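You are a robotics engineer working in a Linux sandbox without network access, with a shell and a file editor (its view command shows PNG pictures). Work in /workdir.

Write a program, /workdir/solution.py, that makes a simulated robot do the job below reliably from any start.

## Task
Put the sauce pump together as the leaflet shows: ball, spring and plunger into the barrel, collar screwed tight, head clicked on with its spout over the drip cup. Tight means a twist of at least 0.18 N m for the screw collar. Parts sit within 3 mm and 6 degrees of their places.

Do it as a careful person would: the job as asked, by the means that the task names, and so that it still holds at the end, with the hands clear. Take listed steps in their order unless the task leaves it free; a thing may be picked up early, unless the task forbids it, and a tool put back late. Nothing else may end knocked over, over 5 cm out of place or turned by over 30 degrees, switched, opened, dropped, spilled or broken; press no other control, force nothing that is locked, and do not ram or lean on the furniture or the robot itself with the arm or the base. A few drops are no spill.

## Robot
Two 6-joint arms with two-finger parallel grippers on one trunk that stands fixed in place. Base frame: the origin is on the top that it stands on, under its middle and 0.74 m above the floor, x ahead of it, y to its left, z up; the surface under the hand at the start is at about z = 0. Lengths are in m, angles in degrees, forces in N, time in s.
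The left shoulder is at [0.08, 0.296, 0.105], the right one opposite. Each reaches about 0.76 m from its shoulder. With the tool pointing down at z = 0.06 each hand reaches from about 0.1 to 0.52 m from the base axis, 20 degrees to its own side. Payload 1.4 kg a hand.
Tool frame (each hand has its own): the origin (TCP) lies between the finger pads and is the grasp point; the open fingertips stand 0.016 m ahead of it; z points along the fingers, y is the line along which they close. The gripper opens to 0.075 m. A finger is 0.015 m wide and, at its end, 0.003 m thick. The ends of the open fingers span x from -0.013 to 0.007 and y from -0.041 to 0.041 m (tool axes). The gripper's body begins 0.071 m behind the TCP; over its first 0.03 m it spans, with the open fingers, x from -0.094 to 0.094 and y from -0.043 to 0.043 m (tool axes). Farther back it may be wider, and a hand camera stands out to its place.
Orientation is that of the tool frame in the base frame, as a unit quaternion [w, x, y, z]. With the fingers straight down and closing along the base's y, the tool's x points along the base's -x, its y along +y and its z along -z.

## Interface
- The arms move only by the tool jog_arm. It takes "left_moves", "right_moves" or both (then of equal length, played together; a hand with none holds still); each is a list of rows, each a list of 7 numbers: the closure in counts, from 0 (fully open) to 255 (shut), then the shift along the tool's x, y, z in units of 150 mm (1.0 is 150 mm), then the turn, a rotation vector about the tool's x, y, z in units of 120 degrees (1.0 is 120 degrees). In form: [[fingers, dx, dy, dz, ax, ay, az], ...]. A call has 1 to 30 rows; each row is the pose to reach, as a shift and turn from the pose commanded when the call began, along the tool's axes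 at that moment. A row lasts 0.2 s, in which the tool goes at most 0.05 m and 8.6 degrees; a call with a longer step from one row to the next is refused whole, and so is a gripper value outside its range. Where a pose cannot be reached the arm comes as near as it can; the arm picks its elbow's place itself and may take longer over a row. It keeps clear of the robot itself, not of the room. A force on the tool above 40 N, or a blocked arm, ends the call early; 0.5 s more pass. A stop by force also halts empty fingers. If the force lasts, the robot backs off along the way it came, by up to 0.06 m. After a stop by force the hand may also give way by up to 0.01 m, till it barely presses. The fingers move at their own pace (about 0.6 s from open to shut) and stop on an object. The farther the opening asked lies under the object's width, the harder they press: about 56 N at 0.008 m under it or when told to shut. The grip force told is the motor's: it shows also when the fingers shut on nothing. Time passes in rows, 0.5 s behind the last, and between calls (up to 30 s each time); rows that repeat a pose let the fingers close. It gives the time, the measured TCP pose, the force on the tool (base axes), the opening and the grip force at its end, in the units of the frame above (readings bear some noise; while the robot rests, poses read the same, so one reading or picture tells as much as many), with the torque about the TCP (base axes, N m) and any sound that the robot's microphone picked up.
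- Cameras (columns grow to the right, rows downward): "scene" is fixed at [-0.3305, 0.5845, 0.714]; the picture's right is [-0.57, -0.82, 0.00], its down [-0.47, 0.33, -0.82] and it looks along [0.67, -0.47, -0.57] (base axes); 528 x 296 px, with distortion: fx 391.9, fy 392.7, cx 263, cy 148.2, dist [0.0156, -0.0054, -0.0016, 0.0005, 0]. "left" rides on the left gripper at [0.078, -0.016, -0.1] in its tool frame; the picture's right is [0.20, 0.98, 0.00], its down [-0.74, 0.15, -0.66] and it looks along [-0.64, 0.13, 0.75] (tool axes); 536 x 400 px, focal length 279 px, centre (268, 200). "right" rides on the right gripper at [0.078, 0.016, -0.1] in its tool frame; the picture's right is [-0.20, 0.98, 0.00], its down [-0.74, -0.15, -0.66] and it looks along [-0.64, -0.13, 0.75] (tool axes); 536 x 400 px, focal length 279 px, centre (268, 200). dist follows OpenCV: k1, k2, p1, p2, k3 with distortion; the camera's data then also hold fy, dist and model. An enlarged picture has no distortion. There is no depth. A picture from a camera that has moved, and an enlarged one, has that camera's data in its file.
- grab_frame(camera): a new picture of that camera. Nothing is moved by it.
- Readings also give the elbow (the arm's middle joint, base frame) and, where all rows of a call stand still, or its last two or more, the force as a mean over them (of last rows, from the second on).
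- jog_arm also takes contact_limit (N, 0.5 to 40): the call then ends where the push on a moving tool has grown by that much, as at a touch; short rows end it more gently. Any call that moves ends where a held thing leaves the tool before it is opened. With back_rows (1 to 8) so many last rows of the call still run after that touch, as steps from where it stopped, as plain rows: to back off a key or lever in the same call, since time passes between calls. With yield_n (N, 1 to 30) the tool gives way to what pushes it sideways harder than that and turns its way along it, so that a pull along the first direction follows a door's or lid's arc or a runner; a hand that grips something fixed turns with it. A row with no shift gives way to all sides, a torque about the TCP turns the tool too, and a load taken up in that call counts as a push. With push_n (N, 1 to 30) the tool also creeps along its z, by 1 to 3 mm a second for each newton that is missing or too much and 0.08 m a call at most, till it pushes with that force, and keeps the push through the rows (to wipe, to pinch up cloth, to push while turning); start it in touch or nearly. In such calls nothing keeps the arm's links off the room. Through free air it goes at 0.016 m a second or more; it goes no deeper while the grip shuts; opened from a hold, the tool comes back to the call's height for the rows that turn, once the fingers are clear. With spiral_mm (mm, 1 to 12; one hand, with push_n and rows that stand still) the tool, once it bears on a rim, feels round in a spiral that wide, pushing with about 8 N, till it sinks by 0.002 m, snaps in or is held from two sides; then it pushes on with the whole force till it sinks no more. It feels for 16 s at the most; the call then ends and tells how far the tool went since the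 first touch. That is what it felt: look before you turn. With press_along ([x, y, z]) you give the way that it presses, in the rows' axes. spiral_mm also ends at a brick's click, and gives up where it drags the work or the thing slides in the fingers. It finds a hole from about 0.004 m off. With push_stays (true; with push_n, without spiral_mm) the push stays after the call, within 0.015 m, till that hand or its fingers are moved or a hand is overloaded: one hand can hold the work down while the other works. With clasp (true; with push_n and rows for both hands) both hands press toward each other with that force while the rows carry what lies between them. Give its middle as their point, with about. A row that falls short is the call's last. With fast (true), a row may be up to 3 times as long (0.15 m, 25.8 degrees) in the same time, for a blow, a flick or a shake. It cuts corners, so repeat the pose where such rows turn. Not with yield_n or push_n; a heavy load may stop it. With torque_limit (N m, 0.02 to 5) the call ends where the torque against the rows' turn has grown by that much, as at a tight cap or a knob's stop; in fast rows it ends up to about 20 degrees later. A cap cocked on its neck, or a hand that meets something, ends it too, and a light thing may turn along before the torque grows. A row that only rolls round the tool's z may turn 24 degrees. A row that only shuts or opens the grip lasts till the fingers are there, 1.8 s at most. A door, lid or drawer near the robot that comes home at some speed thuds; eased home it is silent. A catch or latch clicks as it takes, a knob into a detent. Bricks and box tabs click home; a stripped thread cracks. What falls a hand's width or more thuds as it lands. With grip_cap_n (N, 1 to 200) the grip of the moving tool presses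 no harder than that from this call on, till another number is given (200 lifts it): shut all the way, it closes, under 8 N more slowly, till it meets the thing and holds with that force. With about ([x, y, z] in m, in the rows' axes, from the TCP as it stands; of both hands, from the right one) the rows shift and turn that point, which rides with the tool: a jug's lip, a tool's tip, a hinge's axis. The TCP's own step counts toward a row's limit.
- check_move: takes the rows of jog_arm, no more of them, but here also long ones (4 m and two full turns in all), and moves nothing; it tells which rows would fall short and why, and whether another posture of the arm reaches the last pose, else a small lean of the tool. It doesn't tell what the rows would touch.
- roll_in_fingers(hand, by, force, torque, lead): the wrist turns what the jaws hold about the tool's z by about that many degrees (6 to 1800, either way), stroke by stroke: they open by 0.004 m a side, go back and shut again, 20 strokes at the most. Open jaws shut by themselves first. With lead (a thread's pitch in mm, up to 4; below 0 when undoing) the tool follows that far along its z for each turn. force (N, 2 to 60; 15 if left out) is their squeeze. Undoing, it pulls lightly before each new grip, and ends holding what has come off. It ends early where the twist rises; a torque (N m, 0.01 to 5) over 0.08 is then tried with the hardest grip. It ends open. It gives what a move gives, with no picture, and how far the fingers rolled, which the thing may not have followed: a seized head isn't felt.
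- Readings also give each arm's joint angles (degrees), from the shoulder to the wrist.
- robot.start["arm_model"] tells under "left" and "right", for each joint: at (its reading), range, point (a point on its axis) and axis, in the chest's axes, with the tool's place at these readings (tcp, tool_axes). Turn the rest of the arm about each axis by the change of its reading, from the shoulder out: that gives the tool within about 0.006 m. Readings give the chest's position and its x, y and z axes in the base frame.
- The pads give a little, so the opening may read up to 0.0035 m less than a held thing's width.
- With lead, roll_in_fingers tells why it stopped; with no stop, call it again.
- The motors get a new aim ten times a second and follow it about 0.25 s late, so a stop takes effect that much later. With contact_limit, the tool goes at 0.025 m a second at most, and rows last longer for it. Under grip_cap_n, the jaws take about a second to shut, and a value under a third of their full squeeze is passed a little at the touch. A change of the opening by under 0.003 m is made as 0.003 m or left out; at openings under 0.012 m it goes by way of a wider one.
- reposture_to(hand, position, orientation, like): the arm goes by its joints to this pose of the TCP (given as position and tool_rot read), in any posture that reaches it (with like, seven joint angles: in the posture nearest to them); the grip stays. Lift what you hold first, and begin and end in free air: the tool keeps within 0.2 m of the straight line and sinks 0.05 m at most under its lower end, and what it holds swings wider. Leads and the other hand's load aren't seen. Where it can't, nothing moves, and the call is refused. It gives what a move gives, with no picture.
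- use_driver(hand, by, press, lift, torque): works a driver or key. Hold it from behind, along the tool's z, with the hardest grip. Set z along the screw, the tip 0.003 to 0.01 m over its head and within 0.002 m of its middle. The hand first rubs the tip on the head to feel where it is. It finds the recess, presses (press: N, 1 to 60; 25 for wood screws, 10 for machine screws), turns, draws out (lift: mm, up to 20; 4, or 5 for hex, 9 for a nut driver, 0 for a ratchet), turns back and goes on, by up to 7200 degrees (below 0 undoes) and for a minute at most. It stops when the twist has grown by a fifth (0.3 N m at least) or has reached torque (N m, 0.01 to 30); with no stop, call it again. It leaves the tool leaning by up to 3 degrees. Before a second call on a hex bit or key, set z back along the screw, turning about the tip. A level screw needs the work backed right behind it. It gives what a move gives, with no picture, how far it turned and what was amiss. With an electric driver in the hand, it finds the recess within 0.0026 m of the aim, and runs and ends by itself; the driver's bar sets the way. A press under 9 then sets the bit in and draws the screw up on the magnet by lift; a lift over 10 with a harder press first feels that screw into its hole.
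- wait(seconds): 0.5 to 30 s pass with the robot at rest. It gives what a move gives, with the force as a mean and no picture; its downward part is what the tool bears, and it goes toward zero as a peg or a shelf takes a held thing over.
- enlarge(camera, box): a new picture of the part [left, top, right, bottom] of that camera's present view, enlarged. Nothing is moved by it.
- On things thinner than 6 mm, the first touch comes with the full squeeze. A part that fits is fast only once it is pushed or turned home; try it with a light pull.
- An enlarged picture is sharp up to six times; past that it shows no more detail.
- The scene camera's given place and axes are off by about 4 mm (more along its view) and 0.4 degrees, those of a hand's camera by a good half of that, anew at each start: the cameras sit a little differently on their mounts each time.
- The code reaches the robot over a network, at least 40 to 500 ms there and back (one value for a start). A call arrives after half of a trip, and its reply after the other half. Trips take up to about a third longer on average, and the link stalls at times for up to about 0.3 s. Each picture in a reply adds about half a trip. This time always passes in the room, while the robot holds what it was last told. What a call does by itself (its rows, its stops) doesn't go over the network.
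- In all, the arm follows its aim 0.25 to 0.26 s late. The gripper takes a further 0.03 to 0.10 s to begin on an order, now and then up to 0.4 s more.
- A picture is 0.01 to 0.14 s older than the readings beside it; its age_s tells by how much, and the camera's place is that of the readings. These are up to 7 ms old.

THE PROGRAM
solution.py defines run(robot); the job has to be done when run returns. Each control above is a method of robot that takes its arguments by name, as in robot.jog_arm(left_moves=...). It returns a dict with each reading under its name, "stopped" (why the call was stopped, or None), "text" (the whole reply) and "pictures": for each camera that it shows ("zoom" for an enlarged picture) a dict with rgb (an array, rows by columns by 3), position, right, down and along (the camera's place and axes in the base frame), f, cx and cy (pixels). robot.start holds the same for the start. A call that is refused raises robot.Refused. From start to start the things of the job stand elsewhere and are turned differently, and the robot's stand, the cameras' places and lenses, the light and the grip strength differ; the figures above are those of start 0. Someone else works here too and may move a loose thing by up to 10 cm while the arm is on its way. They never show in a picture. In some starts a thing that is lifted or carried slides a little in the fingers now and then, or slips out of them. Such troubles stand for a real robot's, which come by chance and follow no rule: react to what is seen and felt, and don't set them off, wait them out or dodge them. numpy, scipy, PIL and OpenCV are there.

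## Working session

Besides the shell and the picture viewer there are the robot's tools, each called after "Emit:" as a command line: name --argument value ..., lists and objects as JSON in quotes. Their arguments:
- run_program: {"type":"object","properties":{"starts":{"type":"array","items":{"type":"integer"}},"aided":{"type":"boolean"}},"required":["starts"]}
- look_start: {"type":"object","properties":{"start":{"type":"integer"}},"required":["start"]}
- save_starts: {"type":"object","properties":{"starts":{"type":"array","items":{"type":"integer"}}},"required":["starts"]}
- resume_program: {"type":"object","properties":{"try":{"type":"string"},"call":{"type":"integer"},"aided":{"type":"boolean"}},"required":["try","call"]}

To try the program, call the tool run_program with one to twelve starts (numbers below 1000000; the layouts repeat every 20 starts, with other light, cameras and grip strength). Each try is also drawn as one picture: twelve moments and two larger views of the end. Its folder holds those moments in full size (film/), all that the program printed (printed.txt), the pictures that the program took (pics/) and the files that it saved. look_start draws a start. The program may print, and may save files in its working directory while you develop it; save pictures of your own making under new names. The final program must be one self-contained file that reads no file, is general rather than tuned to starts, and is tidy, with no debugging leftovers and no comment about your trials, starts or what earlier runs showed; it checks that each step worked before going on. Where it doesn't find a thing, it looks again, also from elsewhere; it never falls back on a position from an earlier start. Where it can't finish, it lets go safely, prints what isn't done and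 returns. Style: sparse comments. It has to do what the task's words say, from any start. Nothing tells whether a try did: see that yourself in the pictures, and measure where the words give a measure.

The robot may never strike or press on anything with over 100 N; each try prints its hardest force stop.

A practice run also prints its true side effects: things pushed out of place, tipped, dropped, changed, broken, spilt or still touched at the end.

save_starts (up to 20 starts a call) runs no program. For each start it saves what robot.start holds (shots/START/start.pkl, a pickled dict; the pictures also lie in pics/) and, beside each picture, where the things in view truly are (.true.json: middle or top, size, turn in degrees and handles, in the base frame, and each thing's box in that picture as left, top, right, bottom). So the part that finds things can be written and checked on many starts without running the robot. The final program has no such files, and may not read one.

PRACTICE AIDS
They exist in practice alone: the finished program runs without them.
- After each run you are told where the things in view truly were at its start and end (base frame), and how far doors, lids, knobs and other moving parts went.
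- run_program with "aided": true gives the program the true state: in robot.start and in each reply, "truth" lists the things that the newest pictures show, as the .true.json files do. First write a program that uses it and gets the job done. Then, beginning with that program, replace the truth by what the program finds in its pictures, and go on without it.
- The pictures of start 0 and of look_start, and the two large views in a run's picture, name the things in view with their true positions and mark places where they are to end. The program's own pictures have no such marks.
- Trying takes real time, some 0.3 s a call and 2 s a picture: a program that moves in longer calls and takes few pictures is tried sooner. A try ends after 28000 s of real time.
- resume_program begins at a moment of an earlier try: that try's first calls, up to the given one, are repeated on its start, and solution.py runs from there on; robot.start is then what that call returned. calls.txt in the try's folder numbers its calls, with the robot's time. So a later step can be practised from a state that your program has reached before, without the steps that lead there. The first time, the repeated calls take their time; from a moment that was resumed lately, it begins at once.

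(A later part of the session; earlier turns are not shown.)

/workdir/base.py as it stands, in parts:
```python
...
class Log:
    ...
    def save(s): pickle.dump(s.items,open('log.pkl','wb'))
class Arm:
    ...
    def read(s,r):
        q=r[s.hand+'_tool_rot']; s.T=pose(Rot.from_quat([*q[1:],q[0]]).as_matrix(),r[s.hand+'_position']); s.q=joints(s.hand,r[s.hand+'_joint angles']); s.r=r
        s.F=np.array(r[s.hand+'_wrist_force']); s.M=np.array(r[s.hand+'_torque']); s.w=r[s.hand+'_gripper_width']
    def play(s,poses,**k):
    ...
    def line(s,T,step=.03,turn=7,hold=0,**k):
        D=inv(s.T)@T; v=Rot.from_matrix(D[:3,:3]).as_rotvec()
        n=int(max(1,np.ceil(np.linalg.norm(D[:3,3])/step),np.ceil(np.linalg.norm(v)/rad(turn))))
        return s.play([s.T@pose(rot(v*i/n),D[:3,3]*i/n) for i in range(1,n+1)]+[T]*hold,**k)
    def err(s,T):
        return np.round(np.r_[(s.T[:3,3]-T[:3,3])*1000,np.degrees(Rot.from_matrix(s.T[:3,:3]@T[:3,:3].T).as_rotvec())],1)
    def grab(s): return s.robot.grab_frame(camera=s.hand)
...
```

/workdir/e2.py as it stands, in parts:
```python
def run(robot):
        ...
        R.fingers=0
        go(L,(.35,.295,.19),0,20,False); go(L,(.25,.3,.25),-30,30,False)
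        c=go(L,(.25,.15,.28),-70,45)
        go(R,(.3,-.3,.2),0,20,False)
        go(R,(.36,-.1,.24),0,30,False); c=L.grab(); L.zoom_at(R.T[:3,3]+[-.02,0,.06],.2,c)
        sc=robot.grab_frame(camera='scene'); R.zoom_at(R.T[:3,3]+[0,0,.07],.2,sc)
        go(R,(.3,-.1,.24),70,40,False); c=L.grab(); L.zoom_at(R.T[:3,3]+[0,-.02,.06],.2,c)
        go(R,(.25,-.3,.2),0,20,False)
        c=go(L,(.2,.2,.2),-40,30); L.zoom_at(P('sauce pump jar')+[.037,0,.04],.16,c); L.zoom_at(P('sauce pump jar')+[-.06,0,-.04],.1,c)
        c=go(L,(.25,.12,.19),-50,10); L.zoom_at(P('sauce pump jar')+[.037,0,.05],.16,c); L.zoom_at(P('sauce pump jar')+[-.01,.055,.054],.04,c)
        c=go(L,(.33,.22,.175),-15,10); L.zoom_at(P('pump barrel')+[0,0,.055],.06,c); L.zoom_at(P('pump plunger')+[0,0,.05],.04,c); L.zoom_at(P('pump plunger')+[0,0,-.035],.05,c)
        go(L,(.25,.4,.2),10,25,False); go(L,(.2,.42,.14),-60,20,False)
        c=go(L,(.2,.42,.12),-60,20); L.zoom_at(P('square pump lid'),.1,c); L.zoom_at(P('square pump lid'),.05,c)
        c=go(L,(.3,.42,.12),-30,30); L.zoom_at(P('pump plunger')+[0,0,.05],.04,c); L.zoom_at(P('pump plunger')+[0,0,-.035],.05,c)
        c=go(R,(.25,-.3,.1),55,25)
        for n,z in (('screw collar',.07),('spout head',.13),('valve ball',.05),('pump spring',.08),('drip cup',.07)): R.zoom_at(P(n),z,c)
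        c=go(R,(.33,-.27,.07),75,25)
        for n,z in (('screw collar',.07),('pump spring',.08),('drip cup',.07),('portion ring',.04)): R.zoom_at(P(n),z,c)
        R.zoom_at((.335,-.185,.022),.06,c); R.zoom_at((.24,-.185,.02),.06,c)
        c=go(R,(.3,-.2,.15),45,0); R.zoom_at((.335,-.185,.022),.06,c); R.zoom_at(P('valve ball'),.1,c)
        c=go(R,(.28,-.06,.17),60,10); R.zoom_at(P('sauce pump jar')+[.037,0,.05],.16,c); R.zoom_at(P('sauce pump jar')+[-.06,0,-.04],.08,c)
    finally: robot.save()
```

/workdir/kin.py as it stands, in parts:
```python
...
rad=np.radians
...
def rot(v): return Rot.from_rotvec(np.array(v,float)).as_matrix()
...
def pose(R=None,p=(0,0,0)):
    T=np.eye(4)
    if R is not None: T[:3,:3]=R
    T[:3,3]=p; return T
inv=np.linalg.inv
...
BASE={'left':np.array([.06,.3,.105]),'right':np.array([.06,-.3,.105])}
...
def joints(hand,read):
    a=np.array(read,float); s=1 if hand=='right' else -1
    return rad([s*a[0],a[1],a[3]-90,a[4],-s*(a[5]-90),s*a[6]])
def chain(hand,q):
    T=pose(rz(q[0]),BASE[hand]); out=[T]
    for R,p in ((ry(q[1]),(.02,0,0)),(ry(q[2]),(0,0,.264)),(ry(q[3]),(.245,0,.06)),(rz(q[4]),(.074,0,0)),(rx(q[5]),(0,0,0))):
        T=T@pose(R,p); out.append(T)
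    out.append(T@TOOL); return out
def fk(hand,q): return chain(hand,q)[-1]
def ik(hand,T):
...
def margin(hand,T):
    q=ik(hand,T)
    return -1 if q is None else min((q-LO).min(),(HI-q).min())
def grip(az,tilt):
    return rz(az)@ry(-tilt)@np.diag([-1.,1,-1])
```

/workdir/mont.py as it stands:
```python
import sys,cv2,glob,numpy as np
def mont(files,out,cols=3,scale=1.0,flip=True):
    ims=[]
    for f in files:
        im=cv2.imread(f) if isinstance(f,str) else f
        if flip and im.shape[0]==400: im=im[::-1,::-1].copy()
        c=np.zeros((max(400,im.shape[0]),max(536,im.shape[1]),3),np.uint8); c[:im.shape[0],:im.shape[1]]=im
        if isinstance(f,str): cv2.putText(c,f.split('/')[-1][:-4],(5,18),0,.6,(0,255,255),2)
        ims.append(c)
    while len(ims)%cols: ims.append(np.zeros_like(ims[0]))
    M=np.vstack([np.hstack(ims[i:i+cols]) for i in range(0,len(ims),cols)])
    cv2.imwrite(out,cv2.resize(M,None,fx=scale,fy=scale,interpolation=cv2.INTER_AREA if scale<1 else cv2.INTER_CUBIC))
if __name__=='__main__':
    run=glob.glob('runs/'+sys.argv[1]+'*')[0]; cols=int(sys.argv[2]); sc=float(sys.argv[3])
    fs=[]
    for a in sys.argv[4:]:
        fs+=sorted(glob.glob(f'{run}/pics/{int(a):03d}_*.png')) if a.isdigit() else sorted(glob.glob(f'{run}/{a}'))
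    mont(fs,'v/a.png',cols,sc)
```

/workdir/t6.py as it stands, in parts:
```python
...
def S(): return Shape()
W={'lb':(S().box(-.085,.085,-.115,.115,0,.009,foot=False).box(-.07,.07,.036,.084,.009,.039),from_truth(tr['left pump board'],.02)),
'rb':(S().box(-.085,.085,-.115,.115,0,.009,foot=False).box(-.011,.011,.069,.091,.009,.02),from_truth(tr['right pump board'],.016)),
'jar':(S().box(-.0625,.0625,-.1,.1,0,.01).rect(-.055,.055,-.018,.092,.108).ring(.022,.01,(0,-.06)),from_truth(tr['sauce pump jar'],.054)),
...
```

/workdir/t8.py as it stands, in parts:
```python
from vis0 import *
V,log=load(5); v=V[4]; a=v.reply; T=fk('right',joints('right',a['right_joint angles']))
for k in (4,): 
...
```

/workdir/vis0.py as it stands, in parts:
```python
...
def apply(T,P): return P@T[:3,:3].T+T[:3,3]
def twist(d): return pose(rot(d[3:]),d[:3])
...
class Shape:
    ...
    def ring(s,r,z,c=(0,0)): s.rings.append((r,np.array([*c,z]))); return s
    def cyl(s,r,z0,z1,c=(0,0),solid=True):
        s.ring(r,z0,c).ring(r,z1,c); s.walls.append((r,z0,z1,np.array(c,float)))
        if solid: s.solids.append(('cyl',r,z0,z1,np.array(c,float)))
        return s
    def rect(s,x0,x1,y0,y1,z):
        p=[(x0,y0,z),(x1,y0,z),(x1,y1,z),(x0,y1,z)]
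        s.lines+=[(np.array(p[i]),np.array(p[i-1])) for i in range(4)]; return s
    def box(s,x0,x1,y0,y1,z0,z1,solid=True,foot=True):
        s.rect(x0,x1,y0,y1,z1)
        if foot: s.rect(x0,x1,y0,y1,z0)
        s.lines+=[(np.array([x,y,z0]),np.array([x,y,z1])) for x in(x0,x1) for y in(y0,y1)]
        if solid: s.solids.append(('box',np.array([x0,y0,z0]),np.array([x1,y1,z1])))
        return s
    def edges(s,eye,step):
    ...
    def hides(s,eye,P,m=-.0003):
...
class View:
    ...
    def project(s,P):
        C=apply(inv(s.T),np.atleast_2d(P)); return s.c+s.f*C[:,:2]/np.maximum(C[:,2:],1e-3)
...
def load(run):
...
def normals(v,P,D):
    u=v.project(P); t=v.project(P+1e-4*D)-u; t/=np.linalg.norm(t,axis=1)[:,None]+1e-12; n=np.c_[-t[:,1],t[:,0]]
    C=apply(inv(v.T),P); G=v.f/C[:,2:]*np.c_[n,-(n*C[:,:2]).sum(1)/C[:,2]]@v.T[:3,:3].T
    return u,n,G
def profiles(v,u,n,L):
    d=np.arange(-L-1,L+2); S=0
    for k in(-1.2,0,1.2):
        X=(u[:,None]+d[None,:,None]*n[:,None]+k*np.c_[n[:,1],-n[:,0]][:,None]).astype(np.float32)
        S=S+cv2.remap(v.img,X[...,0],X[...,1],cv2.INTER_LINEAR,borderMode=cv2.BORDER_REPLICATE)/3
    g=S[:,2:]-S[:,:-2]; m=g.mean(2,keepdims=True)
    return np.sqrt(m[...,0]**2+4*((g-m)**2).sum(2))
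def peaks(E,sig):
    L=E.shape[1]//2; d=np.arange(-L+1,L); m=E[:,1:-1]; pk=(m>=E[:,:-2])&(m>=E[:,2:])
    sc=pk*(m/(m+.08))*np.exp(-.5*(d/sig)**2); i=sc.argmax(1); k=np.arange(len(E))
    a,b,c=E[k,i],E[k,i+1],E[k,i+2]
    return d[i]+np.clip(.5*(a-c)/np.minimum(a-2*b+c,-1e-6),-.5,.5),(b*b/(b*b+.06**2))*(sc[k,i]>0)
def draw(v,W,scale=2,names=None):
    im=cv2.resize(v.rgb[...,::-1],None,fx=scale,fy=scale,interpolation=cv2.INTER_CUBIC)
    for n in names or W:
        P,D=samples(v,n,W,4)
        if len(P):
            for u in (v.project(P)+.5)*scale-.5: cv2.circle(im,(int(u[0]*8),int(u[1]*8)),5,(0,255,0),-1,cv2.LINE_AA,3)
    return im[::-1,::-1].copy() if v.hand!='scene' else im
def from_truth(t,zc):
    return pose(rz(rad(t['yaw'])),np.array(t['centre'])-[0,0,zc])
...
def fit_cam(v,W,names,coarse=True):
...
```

```bash
cd /workdir; cat >> vis0.py <<'E'
FINGER=np.array([(7.7,23,-60),(7.7,22.7,-53.2),(7.9,6.3,-14.4),(7.8,1.4,12.9),(2.5,-.4,13.8),(-3.3,-.7,12.5),(-15.8,-.7,-1.5),(-30,0,-17.7),(-47.5,1,-37.7),(-70,1,-60)])/1000
def hand_mask(v,mount,margin=3):
    a=v.reply; h=v.hand; q=a[h+'_tool_rot']; T=pose(Rot.from_quat([*q[1:],q[0]]).as_matrix(),a[h+'_position']); w=a[h+'_gripper_width']/2
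    keep=v.T; v.T=pose(None,mount)@inv(T)@v.T0; m=np.zeros(v.rgb.shape[:2],np.uint8)
    for sg in(1,-1): cv2.fillPoly(m,[v.project((FINGER+[0,w,0])*[1,sg,1]).round().astype(np.int32)],1)
    for lo,hi in(((-.08,-.045,-.11),(.008,.045,-.069)),((-.03,-w-.026,-.069),(.008,-w+.037,-.06)),((-.08,w-.0,-.069),(.0,w+.026,-.06))):
        P=np.array([(x,y,z) for x in(lo[0],hi[0]) for y in(lo[1],hi[1]) for z in(lo[2],hi[2])])
        cv2.fillConvexPoly(m,cv2.convexHull(v.project(P).round().astype(np.int32)),1)
    k=int(margin*v.f/279)*2+1; v.mask=cv2.dilate(m,np.ones((k,k)))>0; v.T=keep
E
cat > t11.py <<'E'
from vis0 import *
import sys
shots=[]
for run in(4,5):
    V,log=load(run)
    for k,v in V.items():
        if v.hand=='scene' or (run==5 and k in('left','right',4,5,6,9,11,12,13,15,24,30,31,36,37)): continue
        v.key=(run,k); hand_mask(v,[.0015,-.0017,-.0012] if v.hand=='right' else [0,0,0],5)
        if v.zoom: shots[-1].append(v)
        else: shots.append([v])
tr=V['scene'].truth
p=dict(hb=11,bw=62,bl=99.5,ja=55.5,jy=37,ji=52,jband=102,sr=22,sy=-58,rx=69,ry0=36,ry1=84,hr=15,hx=42,pr=13,px=-42,hy=60,bk=12,bkh=20,bky=80,pegr=7,pegx=-40,pegh=31,
 l0=8,l1=12,nr=19,ni=15,nt=18,fr=18.5,f0=107,ft=17.5,fi=12,tr=14,pir=11.5,pi0=20,pi1=28,st=6,st1=99,pg=4.2,tp=2.8,cr=25,ci=24,c0=12,cf=20,hcap=19,htop=17,hz0=17,hz1=26.5,hub=16,hoff=-44.5)
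sig={k:2. for k in p}; sig['bw']=sig['bl']=.3
def S(): return Shape()
def shapes(p):
    class q: pass
    for k,x in p.items(): setattr(q,k,x/1000)
    return {'lb':S().box(-.085,.085,-.115,.115,0,.009,foot=False).box(-q.rx,q.rx,q.ry0,q.ry1,.009,.039).ring(q.hr,.039,(q.hx,q.hy)).ring(q.pr,.039,(q.px,q.hy)),
'rb':S().box(-.085,.085,-.115,.115,0,.009,foot=False).box(-q.bk,q.bk,q.bky-q.bk,q.bky+q.bk,.009,q.bkh).cyl(q.pegr,.009,q.pegh,(q.pegx,q.bky)),
'jar':S().box(-q.bw,q.bw,-q.bl,q.bl,0,q.hb,foot=False).rect(-q.ja,q.ja,q.jy-q.ja,q.jy+q.ja,.108).rect(-q.ja,q.ja,q.jy-q.ja,q.jy+q.ja,q.jband).ring(q.sr,q.hb,(0,q.sy)),
'lid':S().box(-.057,.057,-.057,.057,q.l0,q.l1).cyl(q.nr,q.l1,.033).ring(q.ni,.034),
'barrel':S().cyl(q.fr,q.f0,.118).ring(q.fi,.119).cyl(q.tr,0,q.f0),
'plunger':S().cyl(q.pir,q.pi0,q.pi1).cyl(q.st,q.pi1,q.st1).cyl(q.pg,q.st1,.110).ring(q.tp,.113),
'cup':S().cyl(q.cr,q.c0,.030).ring(q.ci,.030).cyl(q.cf,0,q.c0),
'head':S().cyl(q.hcap,q.hz0,q.hz1,(0,-q.hoff)).cyl(q.hub,0,q.hz0,(0,-q.hoff))}
poses={'lb':from_truth(tr['left pump board'],.02),'rb':from_truth(tr['right pump board'],.016),'jar':from_truth(tr['sauce pump jar'],.054),'lid':from_truth(tr['square pump lid'],.017),
'barrel':from_truth(tr['pump barrel'],.0595),'plunger':from_truth(tr['pump plunger'],.0565),'cup':from_truth(tr['drip cup'],.015),'head':from_truth(tr['spout head'],.013)}
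poses['lb'][2,3]=poses['rb'][2,3]=0
P0={k:T.copy() for k,T in poses.items()}
psig={k:np.array([.0004,.0004,.00005,.0003,.0003,.005]) for k in poses}
for k in('barrel','plunger'): psig[k]=np.array([.001,.001,.0004,.02,.02,.001])
psig['head']=np.array([.001,.001,.001,.05,.05,.001])
def world(p): s=shapes(p); return {k:(s[k],poses[k]) for k in s}
W=world(p)
for sh in shots:
    v=sh[0]; a=v.reply; h=v.hand; T=fk(h,joints(h,a[h+'_joint angles']))
    e=[.0015,-.0055,-.0008,*rad([1.8,.8,-3])] if h=='right' else [.0005,-.0045,-.0013,*rad([1.4,-1.5,1.9])]
    v.T=T@twist(e)@inv(T)@v.T0; v.Tp=v.T.copy()
    fit_cam(v,W,['lb','rb','jar','lid'],False)
    for z in sh: z.T=v.T
keys=list(p); names=list(poses); p0=dict(p); nP=len(keys); N=nP+6*len(names)+6*len(shots)
for it,L in enumerate([5,4,3,3,2,2,1.5,1.5,1,1]):
    W=world(p); sd={k:shapes({**p,k:p[k]+1e-4}) for k in keys}; Js=[];Rs=[];Ws=[]
    for si,sh in enumerate(shots):
        for v in sh:
            eye=v.T[:3,3]
            for ni,n in enumerate(names):
                s,T=W[n]; e=apply(inv(T),eye); step=5.123*np.linalg.norm(e)/v.f; Pl,Dl=s.edges(e,step); P=apply(T,Pl); D=Dl@T[:3,:3].T; u=v.project(P)
                ok=(u>4).all(1)&(u<[531,395]).all(1)&((P-eye)@v.T[:3,2]>.03)
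                if ok.sum()<3: continue
                ui=np.clip(u.round().astype(int),0,[535,399]); ok&=~v.mask[ui[:,1],ui[:,0]]
                for n2,(s2,T2) in W.items(): I=inv(T2); ok&=~s2.hides(apply(I,eye),apply(I,P),-.0001)
                if ok.sum()<3: continue
                z=(v.f/279)**.7; u,nn,G=normals(v,P[ok],D[ok]); r,w=peaks(profiles(v,u,nn,int(3*L*z)+1),L*z); J=np.zeros((ok.sum(),N))
                for ki,k in enumerate(keys):
                    P2=sd[k][n].edges(e,step)[0] if k in USE[n] else None if False else None if 0 else None if 0 else None if 0 else None if 0 else None
                    if P2 is not None and len(P2)==len(Pl): J[:,ki]=(((P2-Pl)[ok]@T[:3,:3].T)*G).sum(1)/1e-4
                J[:,nP+6*ni:nP+6*ni+6]=np.c_[G,np.cross(P[ok]-T[:3,3],G)]; o=nP+6*len(names)+6*si
                J[:,o:o+6]=-np.c_[G,np.cross(P[ok]-eye,G)]; Js.append(J/z); Rs.append(r/z); Ws.append(w)
    J=np.vstack(Js); r=np.concatenate(Rs); w=np.concatenate(Ws)
    dd=lambda T,T0: np.r_[T[:3,3]-T0[:3,3],Rot.from_matrix(T[:3,:3]@T0[:3,:3].T).as_rotvec()]
    sg=np.r_[[sig[k] for k in keys],np.concatenate([psig[n] for n in names]),np.tile([.003]*3+[.01]*3,len(shots))]/2
    cur=np.r_[[p[k]-p0[k] for k in keys],np.concatenate([dd(poses[n],P0[n]) for n in names]),np.concatenate([dd(s[0].T,s[0].Tp) for s in shots])]; d=np.zeros(N)
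    for i in range(4):
        ww=w/(1+((r-J@d)/(L/3))**2); H=(J.T*ww)@J+np.diag(1/sg**2); d=np.linalg.solve(H,(J.T*ww)@r-cur/sg**2)
    for ki,k in enumerate(keys): p[k]+=d[ki]
    up=lambda T,d: pose(rot(d[3:])@T[:3,:3],T[:3,3]+d[:3])
    for ni,n in enumerate(names): poses[n]=up(poses[n],d[nP+6*ni:][:6])
    for si,sh in enumerate(shots):
        T=up(sh[0].T,d[nP+6*len(names)+6*si:][:6])
        for v in sh: v.T=T
    print(L,len(r),np.median(np.abs(r)).round(2),(np.abs(r)<.5).mean().round(2))
print({k:round(float(x),1) for k,x in p.items()})
for n in names: print(n,dd(poses[n],P0[n])*[1000,1000,1000,57,57,57])
o=nP+6*len(names)
pickle.dump([(s[0].key,s[0].hand,s[0].reply,s[0].T0,s[0].T,H[o+6*i:o+6*i+6,o+6*i:o+6*i+6]) for i,s in enumerate(shots)],open('v/cal13.pkl','wb'))
W=world(p); A={v.key:v for s in shots for v in s}; pickle.dump(({k:v.T for k,v in A.items()},poses),open('v/cams13.pkl','wb'))
from mont import mont
mont([draw(A[k],W,1)[::-1,::-1] for k in[(5,44),(5,45),(5,51),(5,55),(5,56),(5,73),(5,89),(5,91),(5,97),(4,64),(4,80),(4,23)]],'v/a.png',4,.95)
E
python3 - <<'E'
s=open('/workdir/t11.py').read()
s=s.replace("sd[k][n].edges(e,step)[0] if k in USE[n] else None if False else None if 0 else None if 0 else None if 0 else None if 0 else None","sd[k][n].edges(e,step)[0] if k in USE[n] else None")
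s=s.replace("keys=list(p);","USE=dict(lb='rx ry0 ry1 hr hx pr px hy',rb='bk bkh bky pegr pegx pegh',jar='hb bw bl ja jy ji jband sr sy',lid='l0 l1 nr ni nt',barrel='fr f0 ft fi tr',plunger='pir pi0 pi1 st st1 pg tp',cup='cr ci c0 cf',head='hcap htop hz0 hz1 hub hoff'); USE={k:v.split() for k,v in USE.items()}\nkeys=list(p);")
open('/workdir/t11.py','w').write(s)
E
time python3 t11.py
```

```text
5 22975 0.88 0.35
4 22825 0.37 0.58
3 22552 0.29 0.66
3 22740 0.27 0.68
2 22749 0.25 0.71
2 22729 0.24 0.72
1.5 22735 0.23 0.73
1.5 22741 0.22 0.74
1 22738 0.22 0.75
1 22736 0.21 0.74
{'hb': 11.7, 'bw': 62.0, 'bl': 99.4, 'ja': 55.5, 'jy': 38.0, 'ji': 52.0, 'jband': 100.1, 'sr': 23.0, 'sy': -63.1, 'rx': 74.9, 'ry0': 35.6, 'ry1': 85.5, 'hr': 15.9, 'hx': 42.2, 'pr': 12.4, 'px': -41.9, 'hy': 60.7, 'bk': 11.8, 'bkh': 21.3, 'bky': 80.1, 'pegr': 0.7, 'pegx': -42.0, 'pegh': 30.9, 'l0': 8.9, 'l1': 12.3, 'nr': 19.6, 'ni': 15.8, 'nt': 18.0, 'fr': 19.5, 'f0': 104.9, 'ft': 17.5, 'fi': 13.6, 'tr': 15.0, 'pir': 11.5, 'pi0': 21.4, 'pi1': 28.9, 'st': 6.0, 'st1': 98.9, 'pg': 4.5, 'tp': 3.0, 'cr': 24.6, 'ci': 24.6, 'c0': 11.1, 'cf': 18.2, 'hcap': 18.7, 'htop': 17.0, 'hz0': 17.9, 'hz1': 26.0, 'hub': 15.9, 'hoff': -44.7}
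lb [-0.26  0.46 -0.02  0.   -0.    0.14]
rb [-0.12 -0.03 -0.02 -0.   -0.    0.01]
jar [-0.02 -0.5   0.02 -0.   -0.   -0.21]
lid [ 0.2  -0.22 -0.   -0.    0.   -0.14]
barrel [ 0.32 -0.42  0.1   0.07 -0.15 -0.  ]
plunger [ 0.53 -0.33  0.33  0.16 -0.18  0.  ]
cup [-0.05 -0.02  0.01 -0.    0.   -0.  ]
head [ 0.08  0.2  -0.67  1.   -3.61  0.  ]
real	0m14.282s
user	0m16.483s
sys	0m0.612s
```

View /workdir/v/a.png

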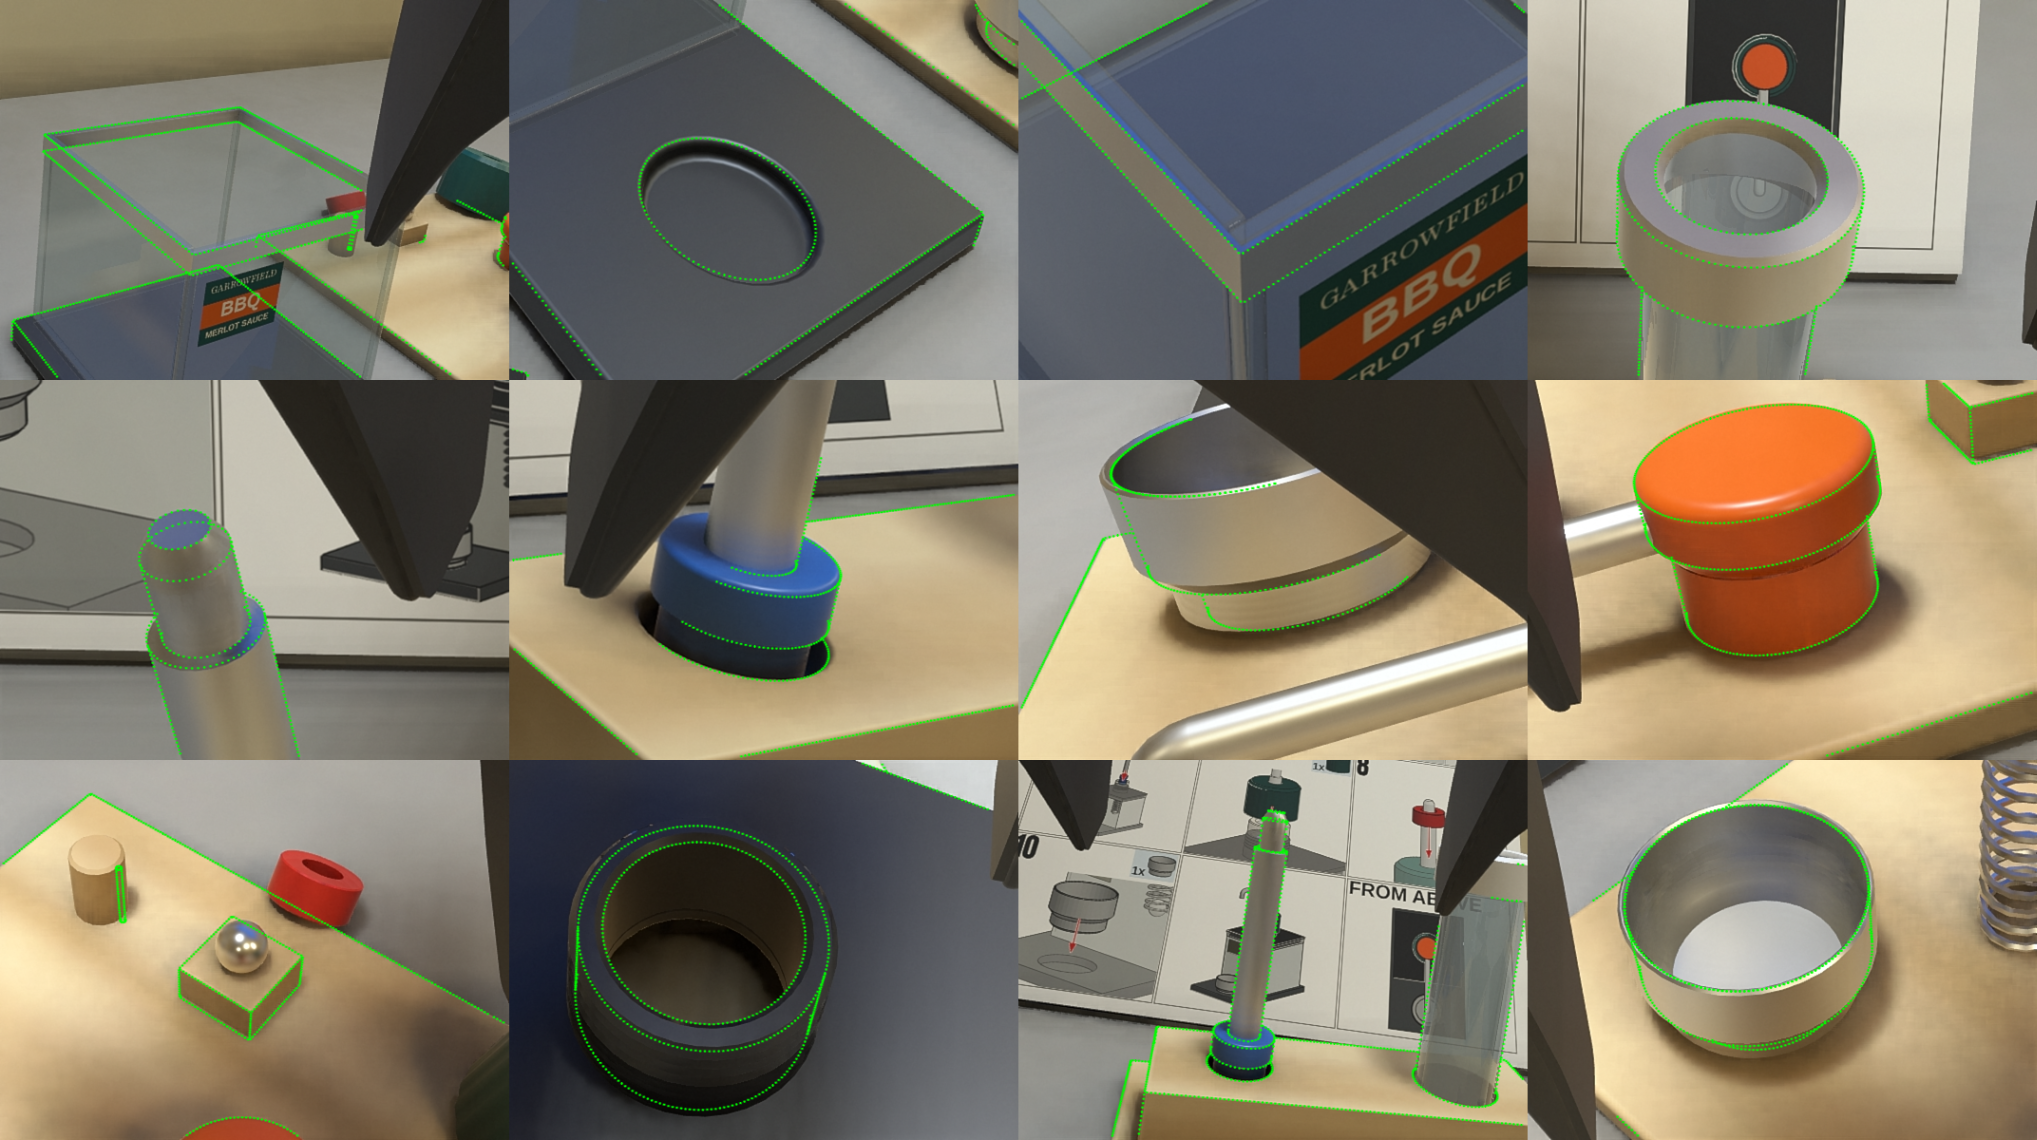

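```bash
cd /workdir; cat > t12.py <<'E'
from vis0 import *
import sys
C=pickle.load(open('v/cal13.pkl','rb'))
def design(h,q,c):
    ch=chain(h,q); ax=[2,1,1,1,2,0]; T=ch[-1]
    J=np.array([np.r_[np.cross(ch[i][:3,ax[i]],c-ch[i][:3,3]),ch[i][:3,ax[i]]] for i in range(6)]).T
    masses=[(1,.8*0+1.4,apply(ch[1],np.array([0,0,.13]))),(2,1.0,apply(ch[2],np.array([.12,0,.05]))),(3,.45,apply(ch[3],np.array([.06,0,0]))),(4,.4,apply(ch[4],np.array([.03,0,0]))),(5,.7,apply(ch[5],np.array([.08,0,0])))]
    tau=np.array([sum(np.cross(p-ch[i][:3,3],[0,0,-9.81*m])@ch[i][:3,ax[i]] for k,m,p in masses if k>=i) for i in range(6)])
    R=T[:3,:3]; tool=np.array([np.r_[R[:,i],0,0,0] for i in range(3)]+[np.r_[np.cross(R[:,i],c-T[:3,3]),R[:,i]] for i in range(3)]).T
    base=np.array([np.r_[e,0,0,0] for e in np.eye(3)]+[np.r_[np.cross(e,c-BASE[h]),e] for e in np.eye(3)]).T
    return dict(off=(J,[.01]*6),tool=(tool,[.003]*3+[.04]*3),flex=((J*tau)[:,1:5],[.003,.003,.01,.01]),base=(base,[.002]*3+[.005]*3),gain=(J*(q-rad([0,0,0,80,0,0])),[.01]*6)),tau
for h in('left','right'):
  for use in(['tool'],['tool','off'],['tool','off','flex'],['tool','off','flex','base'],['tool','off','flex','gain']):
    A=[];Y=[];Wt=[];K=[];TT=[]
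    for key,hand,a,T0,T,H in C:
        if hand!=h: continue
        q=joints(h,a[h+'_joint angles']); D,tau=design(h,q,T0[:3,3]); cov=inv(H)*3
        if np.sqrt(np.trace(cov[:3,:3]))>.0012: continue
        A.append(np.hstack([D[u][0] for u in use])); sg=np.concatenate([D[u][1] for u in use]); K.append((key,np.degrees(q).round())); TT.append(apply(inv(T0),fk(h,q)[:3,3])@T0[:3,:3].T)
        Y.append(np.r_[T[:3,3]-T0[:3,3],Rot.from_matrix(T[:3,:3]@T0[:3,:3].T).as_rotvec()]); Wt.append(inv(cov+np.diag(np.array([.0003]*3+[.001]*3)**2)))
    th=np.linalg.solve(sum(a.T@w@a for a,w in zip(A,Wt))+np.diag(1/sg**2),sum(a.T@w@y for a,w,y in zip(A,Wt,Y)))
    R=np.array([y-a@th for a,y in zip(A,Y)]); R[:,:3]+=np.cross(R[:,3:],np.array(TT)); R*=[1000,1000,1000,57,57,57]
    print(h,use,len(R),np.sqrt((R**2).mean(0)))
    if use[-1]=='flex':
        print(th[:3]*1000,np.degrees(th[3:]))
        for k,r in zip(K,R): print('    ',k,r)
E
python3 t12.py
```

```text
left ['tool'] 9 [0.94 1.07 1.02 0.2  0.21 0.19]
left ['tool', 'off'] 9 [0.75 0.99 0.87 0.14 0.17 0.17]
left ['tool', 'off', 'flex'] 9 [0.6  1.06 0.52 0.13 0.15 0.17]
[ 0.53 -3.34 -1.14] [ 0.72 -0.85  2.22  0.57 -0.33  0.81 -0.05 -0.92  0.05  0.04 -0.19  0.32  0.5 ]
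     ((4, 'left'), array([ -0.,  25., -14.,  79.,  -0.,  -1.])) [-0.22  0.47  0.17 -0.07 -0.13  0.08]
     ((4, 50), array([  5.,  16., -10.,  84.,   0.,   5.])) [ 0.25  0.59  0.19 -0.13 -0.12 -0.04]
     ((4, 55), array([ 0., -2.,  8., 83.,  0.,  0.])) [-0.45  2.02  0.   -0.06 -0.09  0.25]
     ((4, 61), array([-22., -17.,  22.,  85.,  -0.,   8.])) [-0.62 -0.4  -0.31 -0.03 -0.19 -0.1 ]
     ((4, 68), array([-45.,  -1.,   7.,  85.,   0.,  10.])) [-0.83 -0.9  -1.19  0.18 -0.24  0.13]
     ((4, 78), array([  7., -47.,  48.,  45., -12.,  12.])) [-0.22  1.36  0.7  -0.13  0.08 -0.01]
     ((5, 43), array([-34., -36.,  24.,  72.,  -3.,   6.])) [-0.25 -0.88  0.05  0.11 -0.12 -0.32]
     ((5, 49), array([-44.,   0.,  -1.,  81.,  -1.,   6.])) [-0.96 -1.25 -0.63  0.25 -0.19  0.19]
     ((5, 54), array([-17.,   4.,  -2.,  78.,   0.,  -2.])) [-0.88 -0.51  0.   -0.11  0.07 -0.18]
left ['tool', 'off', 'flex', 'base'] 9 [0.25 0.45 0.17 0.06 0.07 0.16]
left ['tool', 'off', 'flex', 'gain'] 9 [0.42 0.71 0.43 0.13 0.12 0.21]
right ['tool'] 5 [2.   1.31 1.42 0.23 0.85 0.14]
right ['tool', 'off'] 5 [0.83 1.15 1.39 0.15 0.09 0.14]
right ['tool', 'off', 'flex'] 5 [0.95 1.01 1.36 0.11 0.07 0.13]
[-1.6  -0.96  2.52] [ 0.22  0.04 -2.81  0.02  0.01 -1.43  1.18 -1.55 -0.2   0.02  0.11  0.8   0.14]
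     ((4, 12), array([33.,  3.,  4., 83., -0.,  3.])) [-0.93  1.2   1.29 -0.07  0.02  0.11]
     ((5, 77), array([ -8., -25.,  40.,  64.,  22., -61.])) [ 0.02  1.43 -1.8   0.14 -0.08  0.16]
     ((5, 85), array([  0.,  -2.,  29.,  56.,  24., -74.])) [ 0.49 -0.56  0.23 -0.13  0.12 -0.17]
     ((5, 95), array([ 26.,   7.,   2.,  82.,  -0., -19.])) [ 0.01  0.58  1.74  0.07 -0.02 -0.14]
     ((5, 101), array([ 48.,  14., -12.,  78.,   2., -12.])) [ 1.85 -0.97 -1.13 -0.13 -0.01  0.06]
right ['tool', 'off', 'flex', 'base'] 5 [0.15 0.25 0.46 0.07 0.06 0.14]
right ['tool', 'off', 'flex', 'gain'] 5 [0.49 0.77 1.24 0.12 0.05 0.13]
```

```bash
cd /workdir
cat > e3.py <<'E'
SURVEY=[(0,.30,.19,0,10),(28,.31,.19,0,10),(52,.31,.19,0,10),(68,.17,.167,0,3),(32,.17,.167,0,3),(-20,.17,.167,0,3),(10,.24,.2,45,28)]
def run(robot):
    robot=Log(robot); L=Arm(robot,'left'); R=Arm(robot,'right')
    try:
        for A in (L,R):
            A.line(pose(grip(0,rad(13)),(*A.T[:2,3],.19)))
        for A,s in ((L,-1),(R,1)):
            for phi,r,z,az,tilt in SURVEY:
                T=pose(grip(s*rad(phi+az),rad(tilt)),(*(BASE[A.hand][:2]+r*np.array([np.cos(rad(phi)),s*np.sin(rad(phi))])),z))
                q0=A.q; q1=ik(A.hand,T); n=int(np.degrees(np.abs(q1-q0).max())/6)+2
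                rr=A.play([fk(A.hand,q0+(q1-q0)*i/n) for i in range(1,n+1)]); print(rr['stopped'],A.err(T),np.degrees(margin(A.hand,T)).round(1)); A.grab()
    finally: robot.save()
E
cat kin.py base.py e3.py > solution.py
```

```text
(no output)
```

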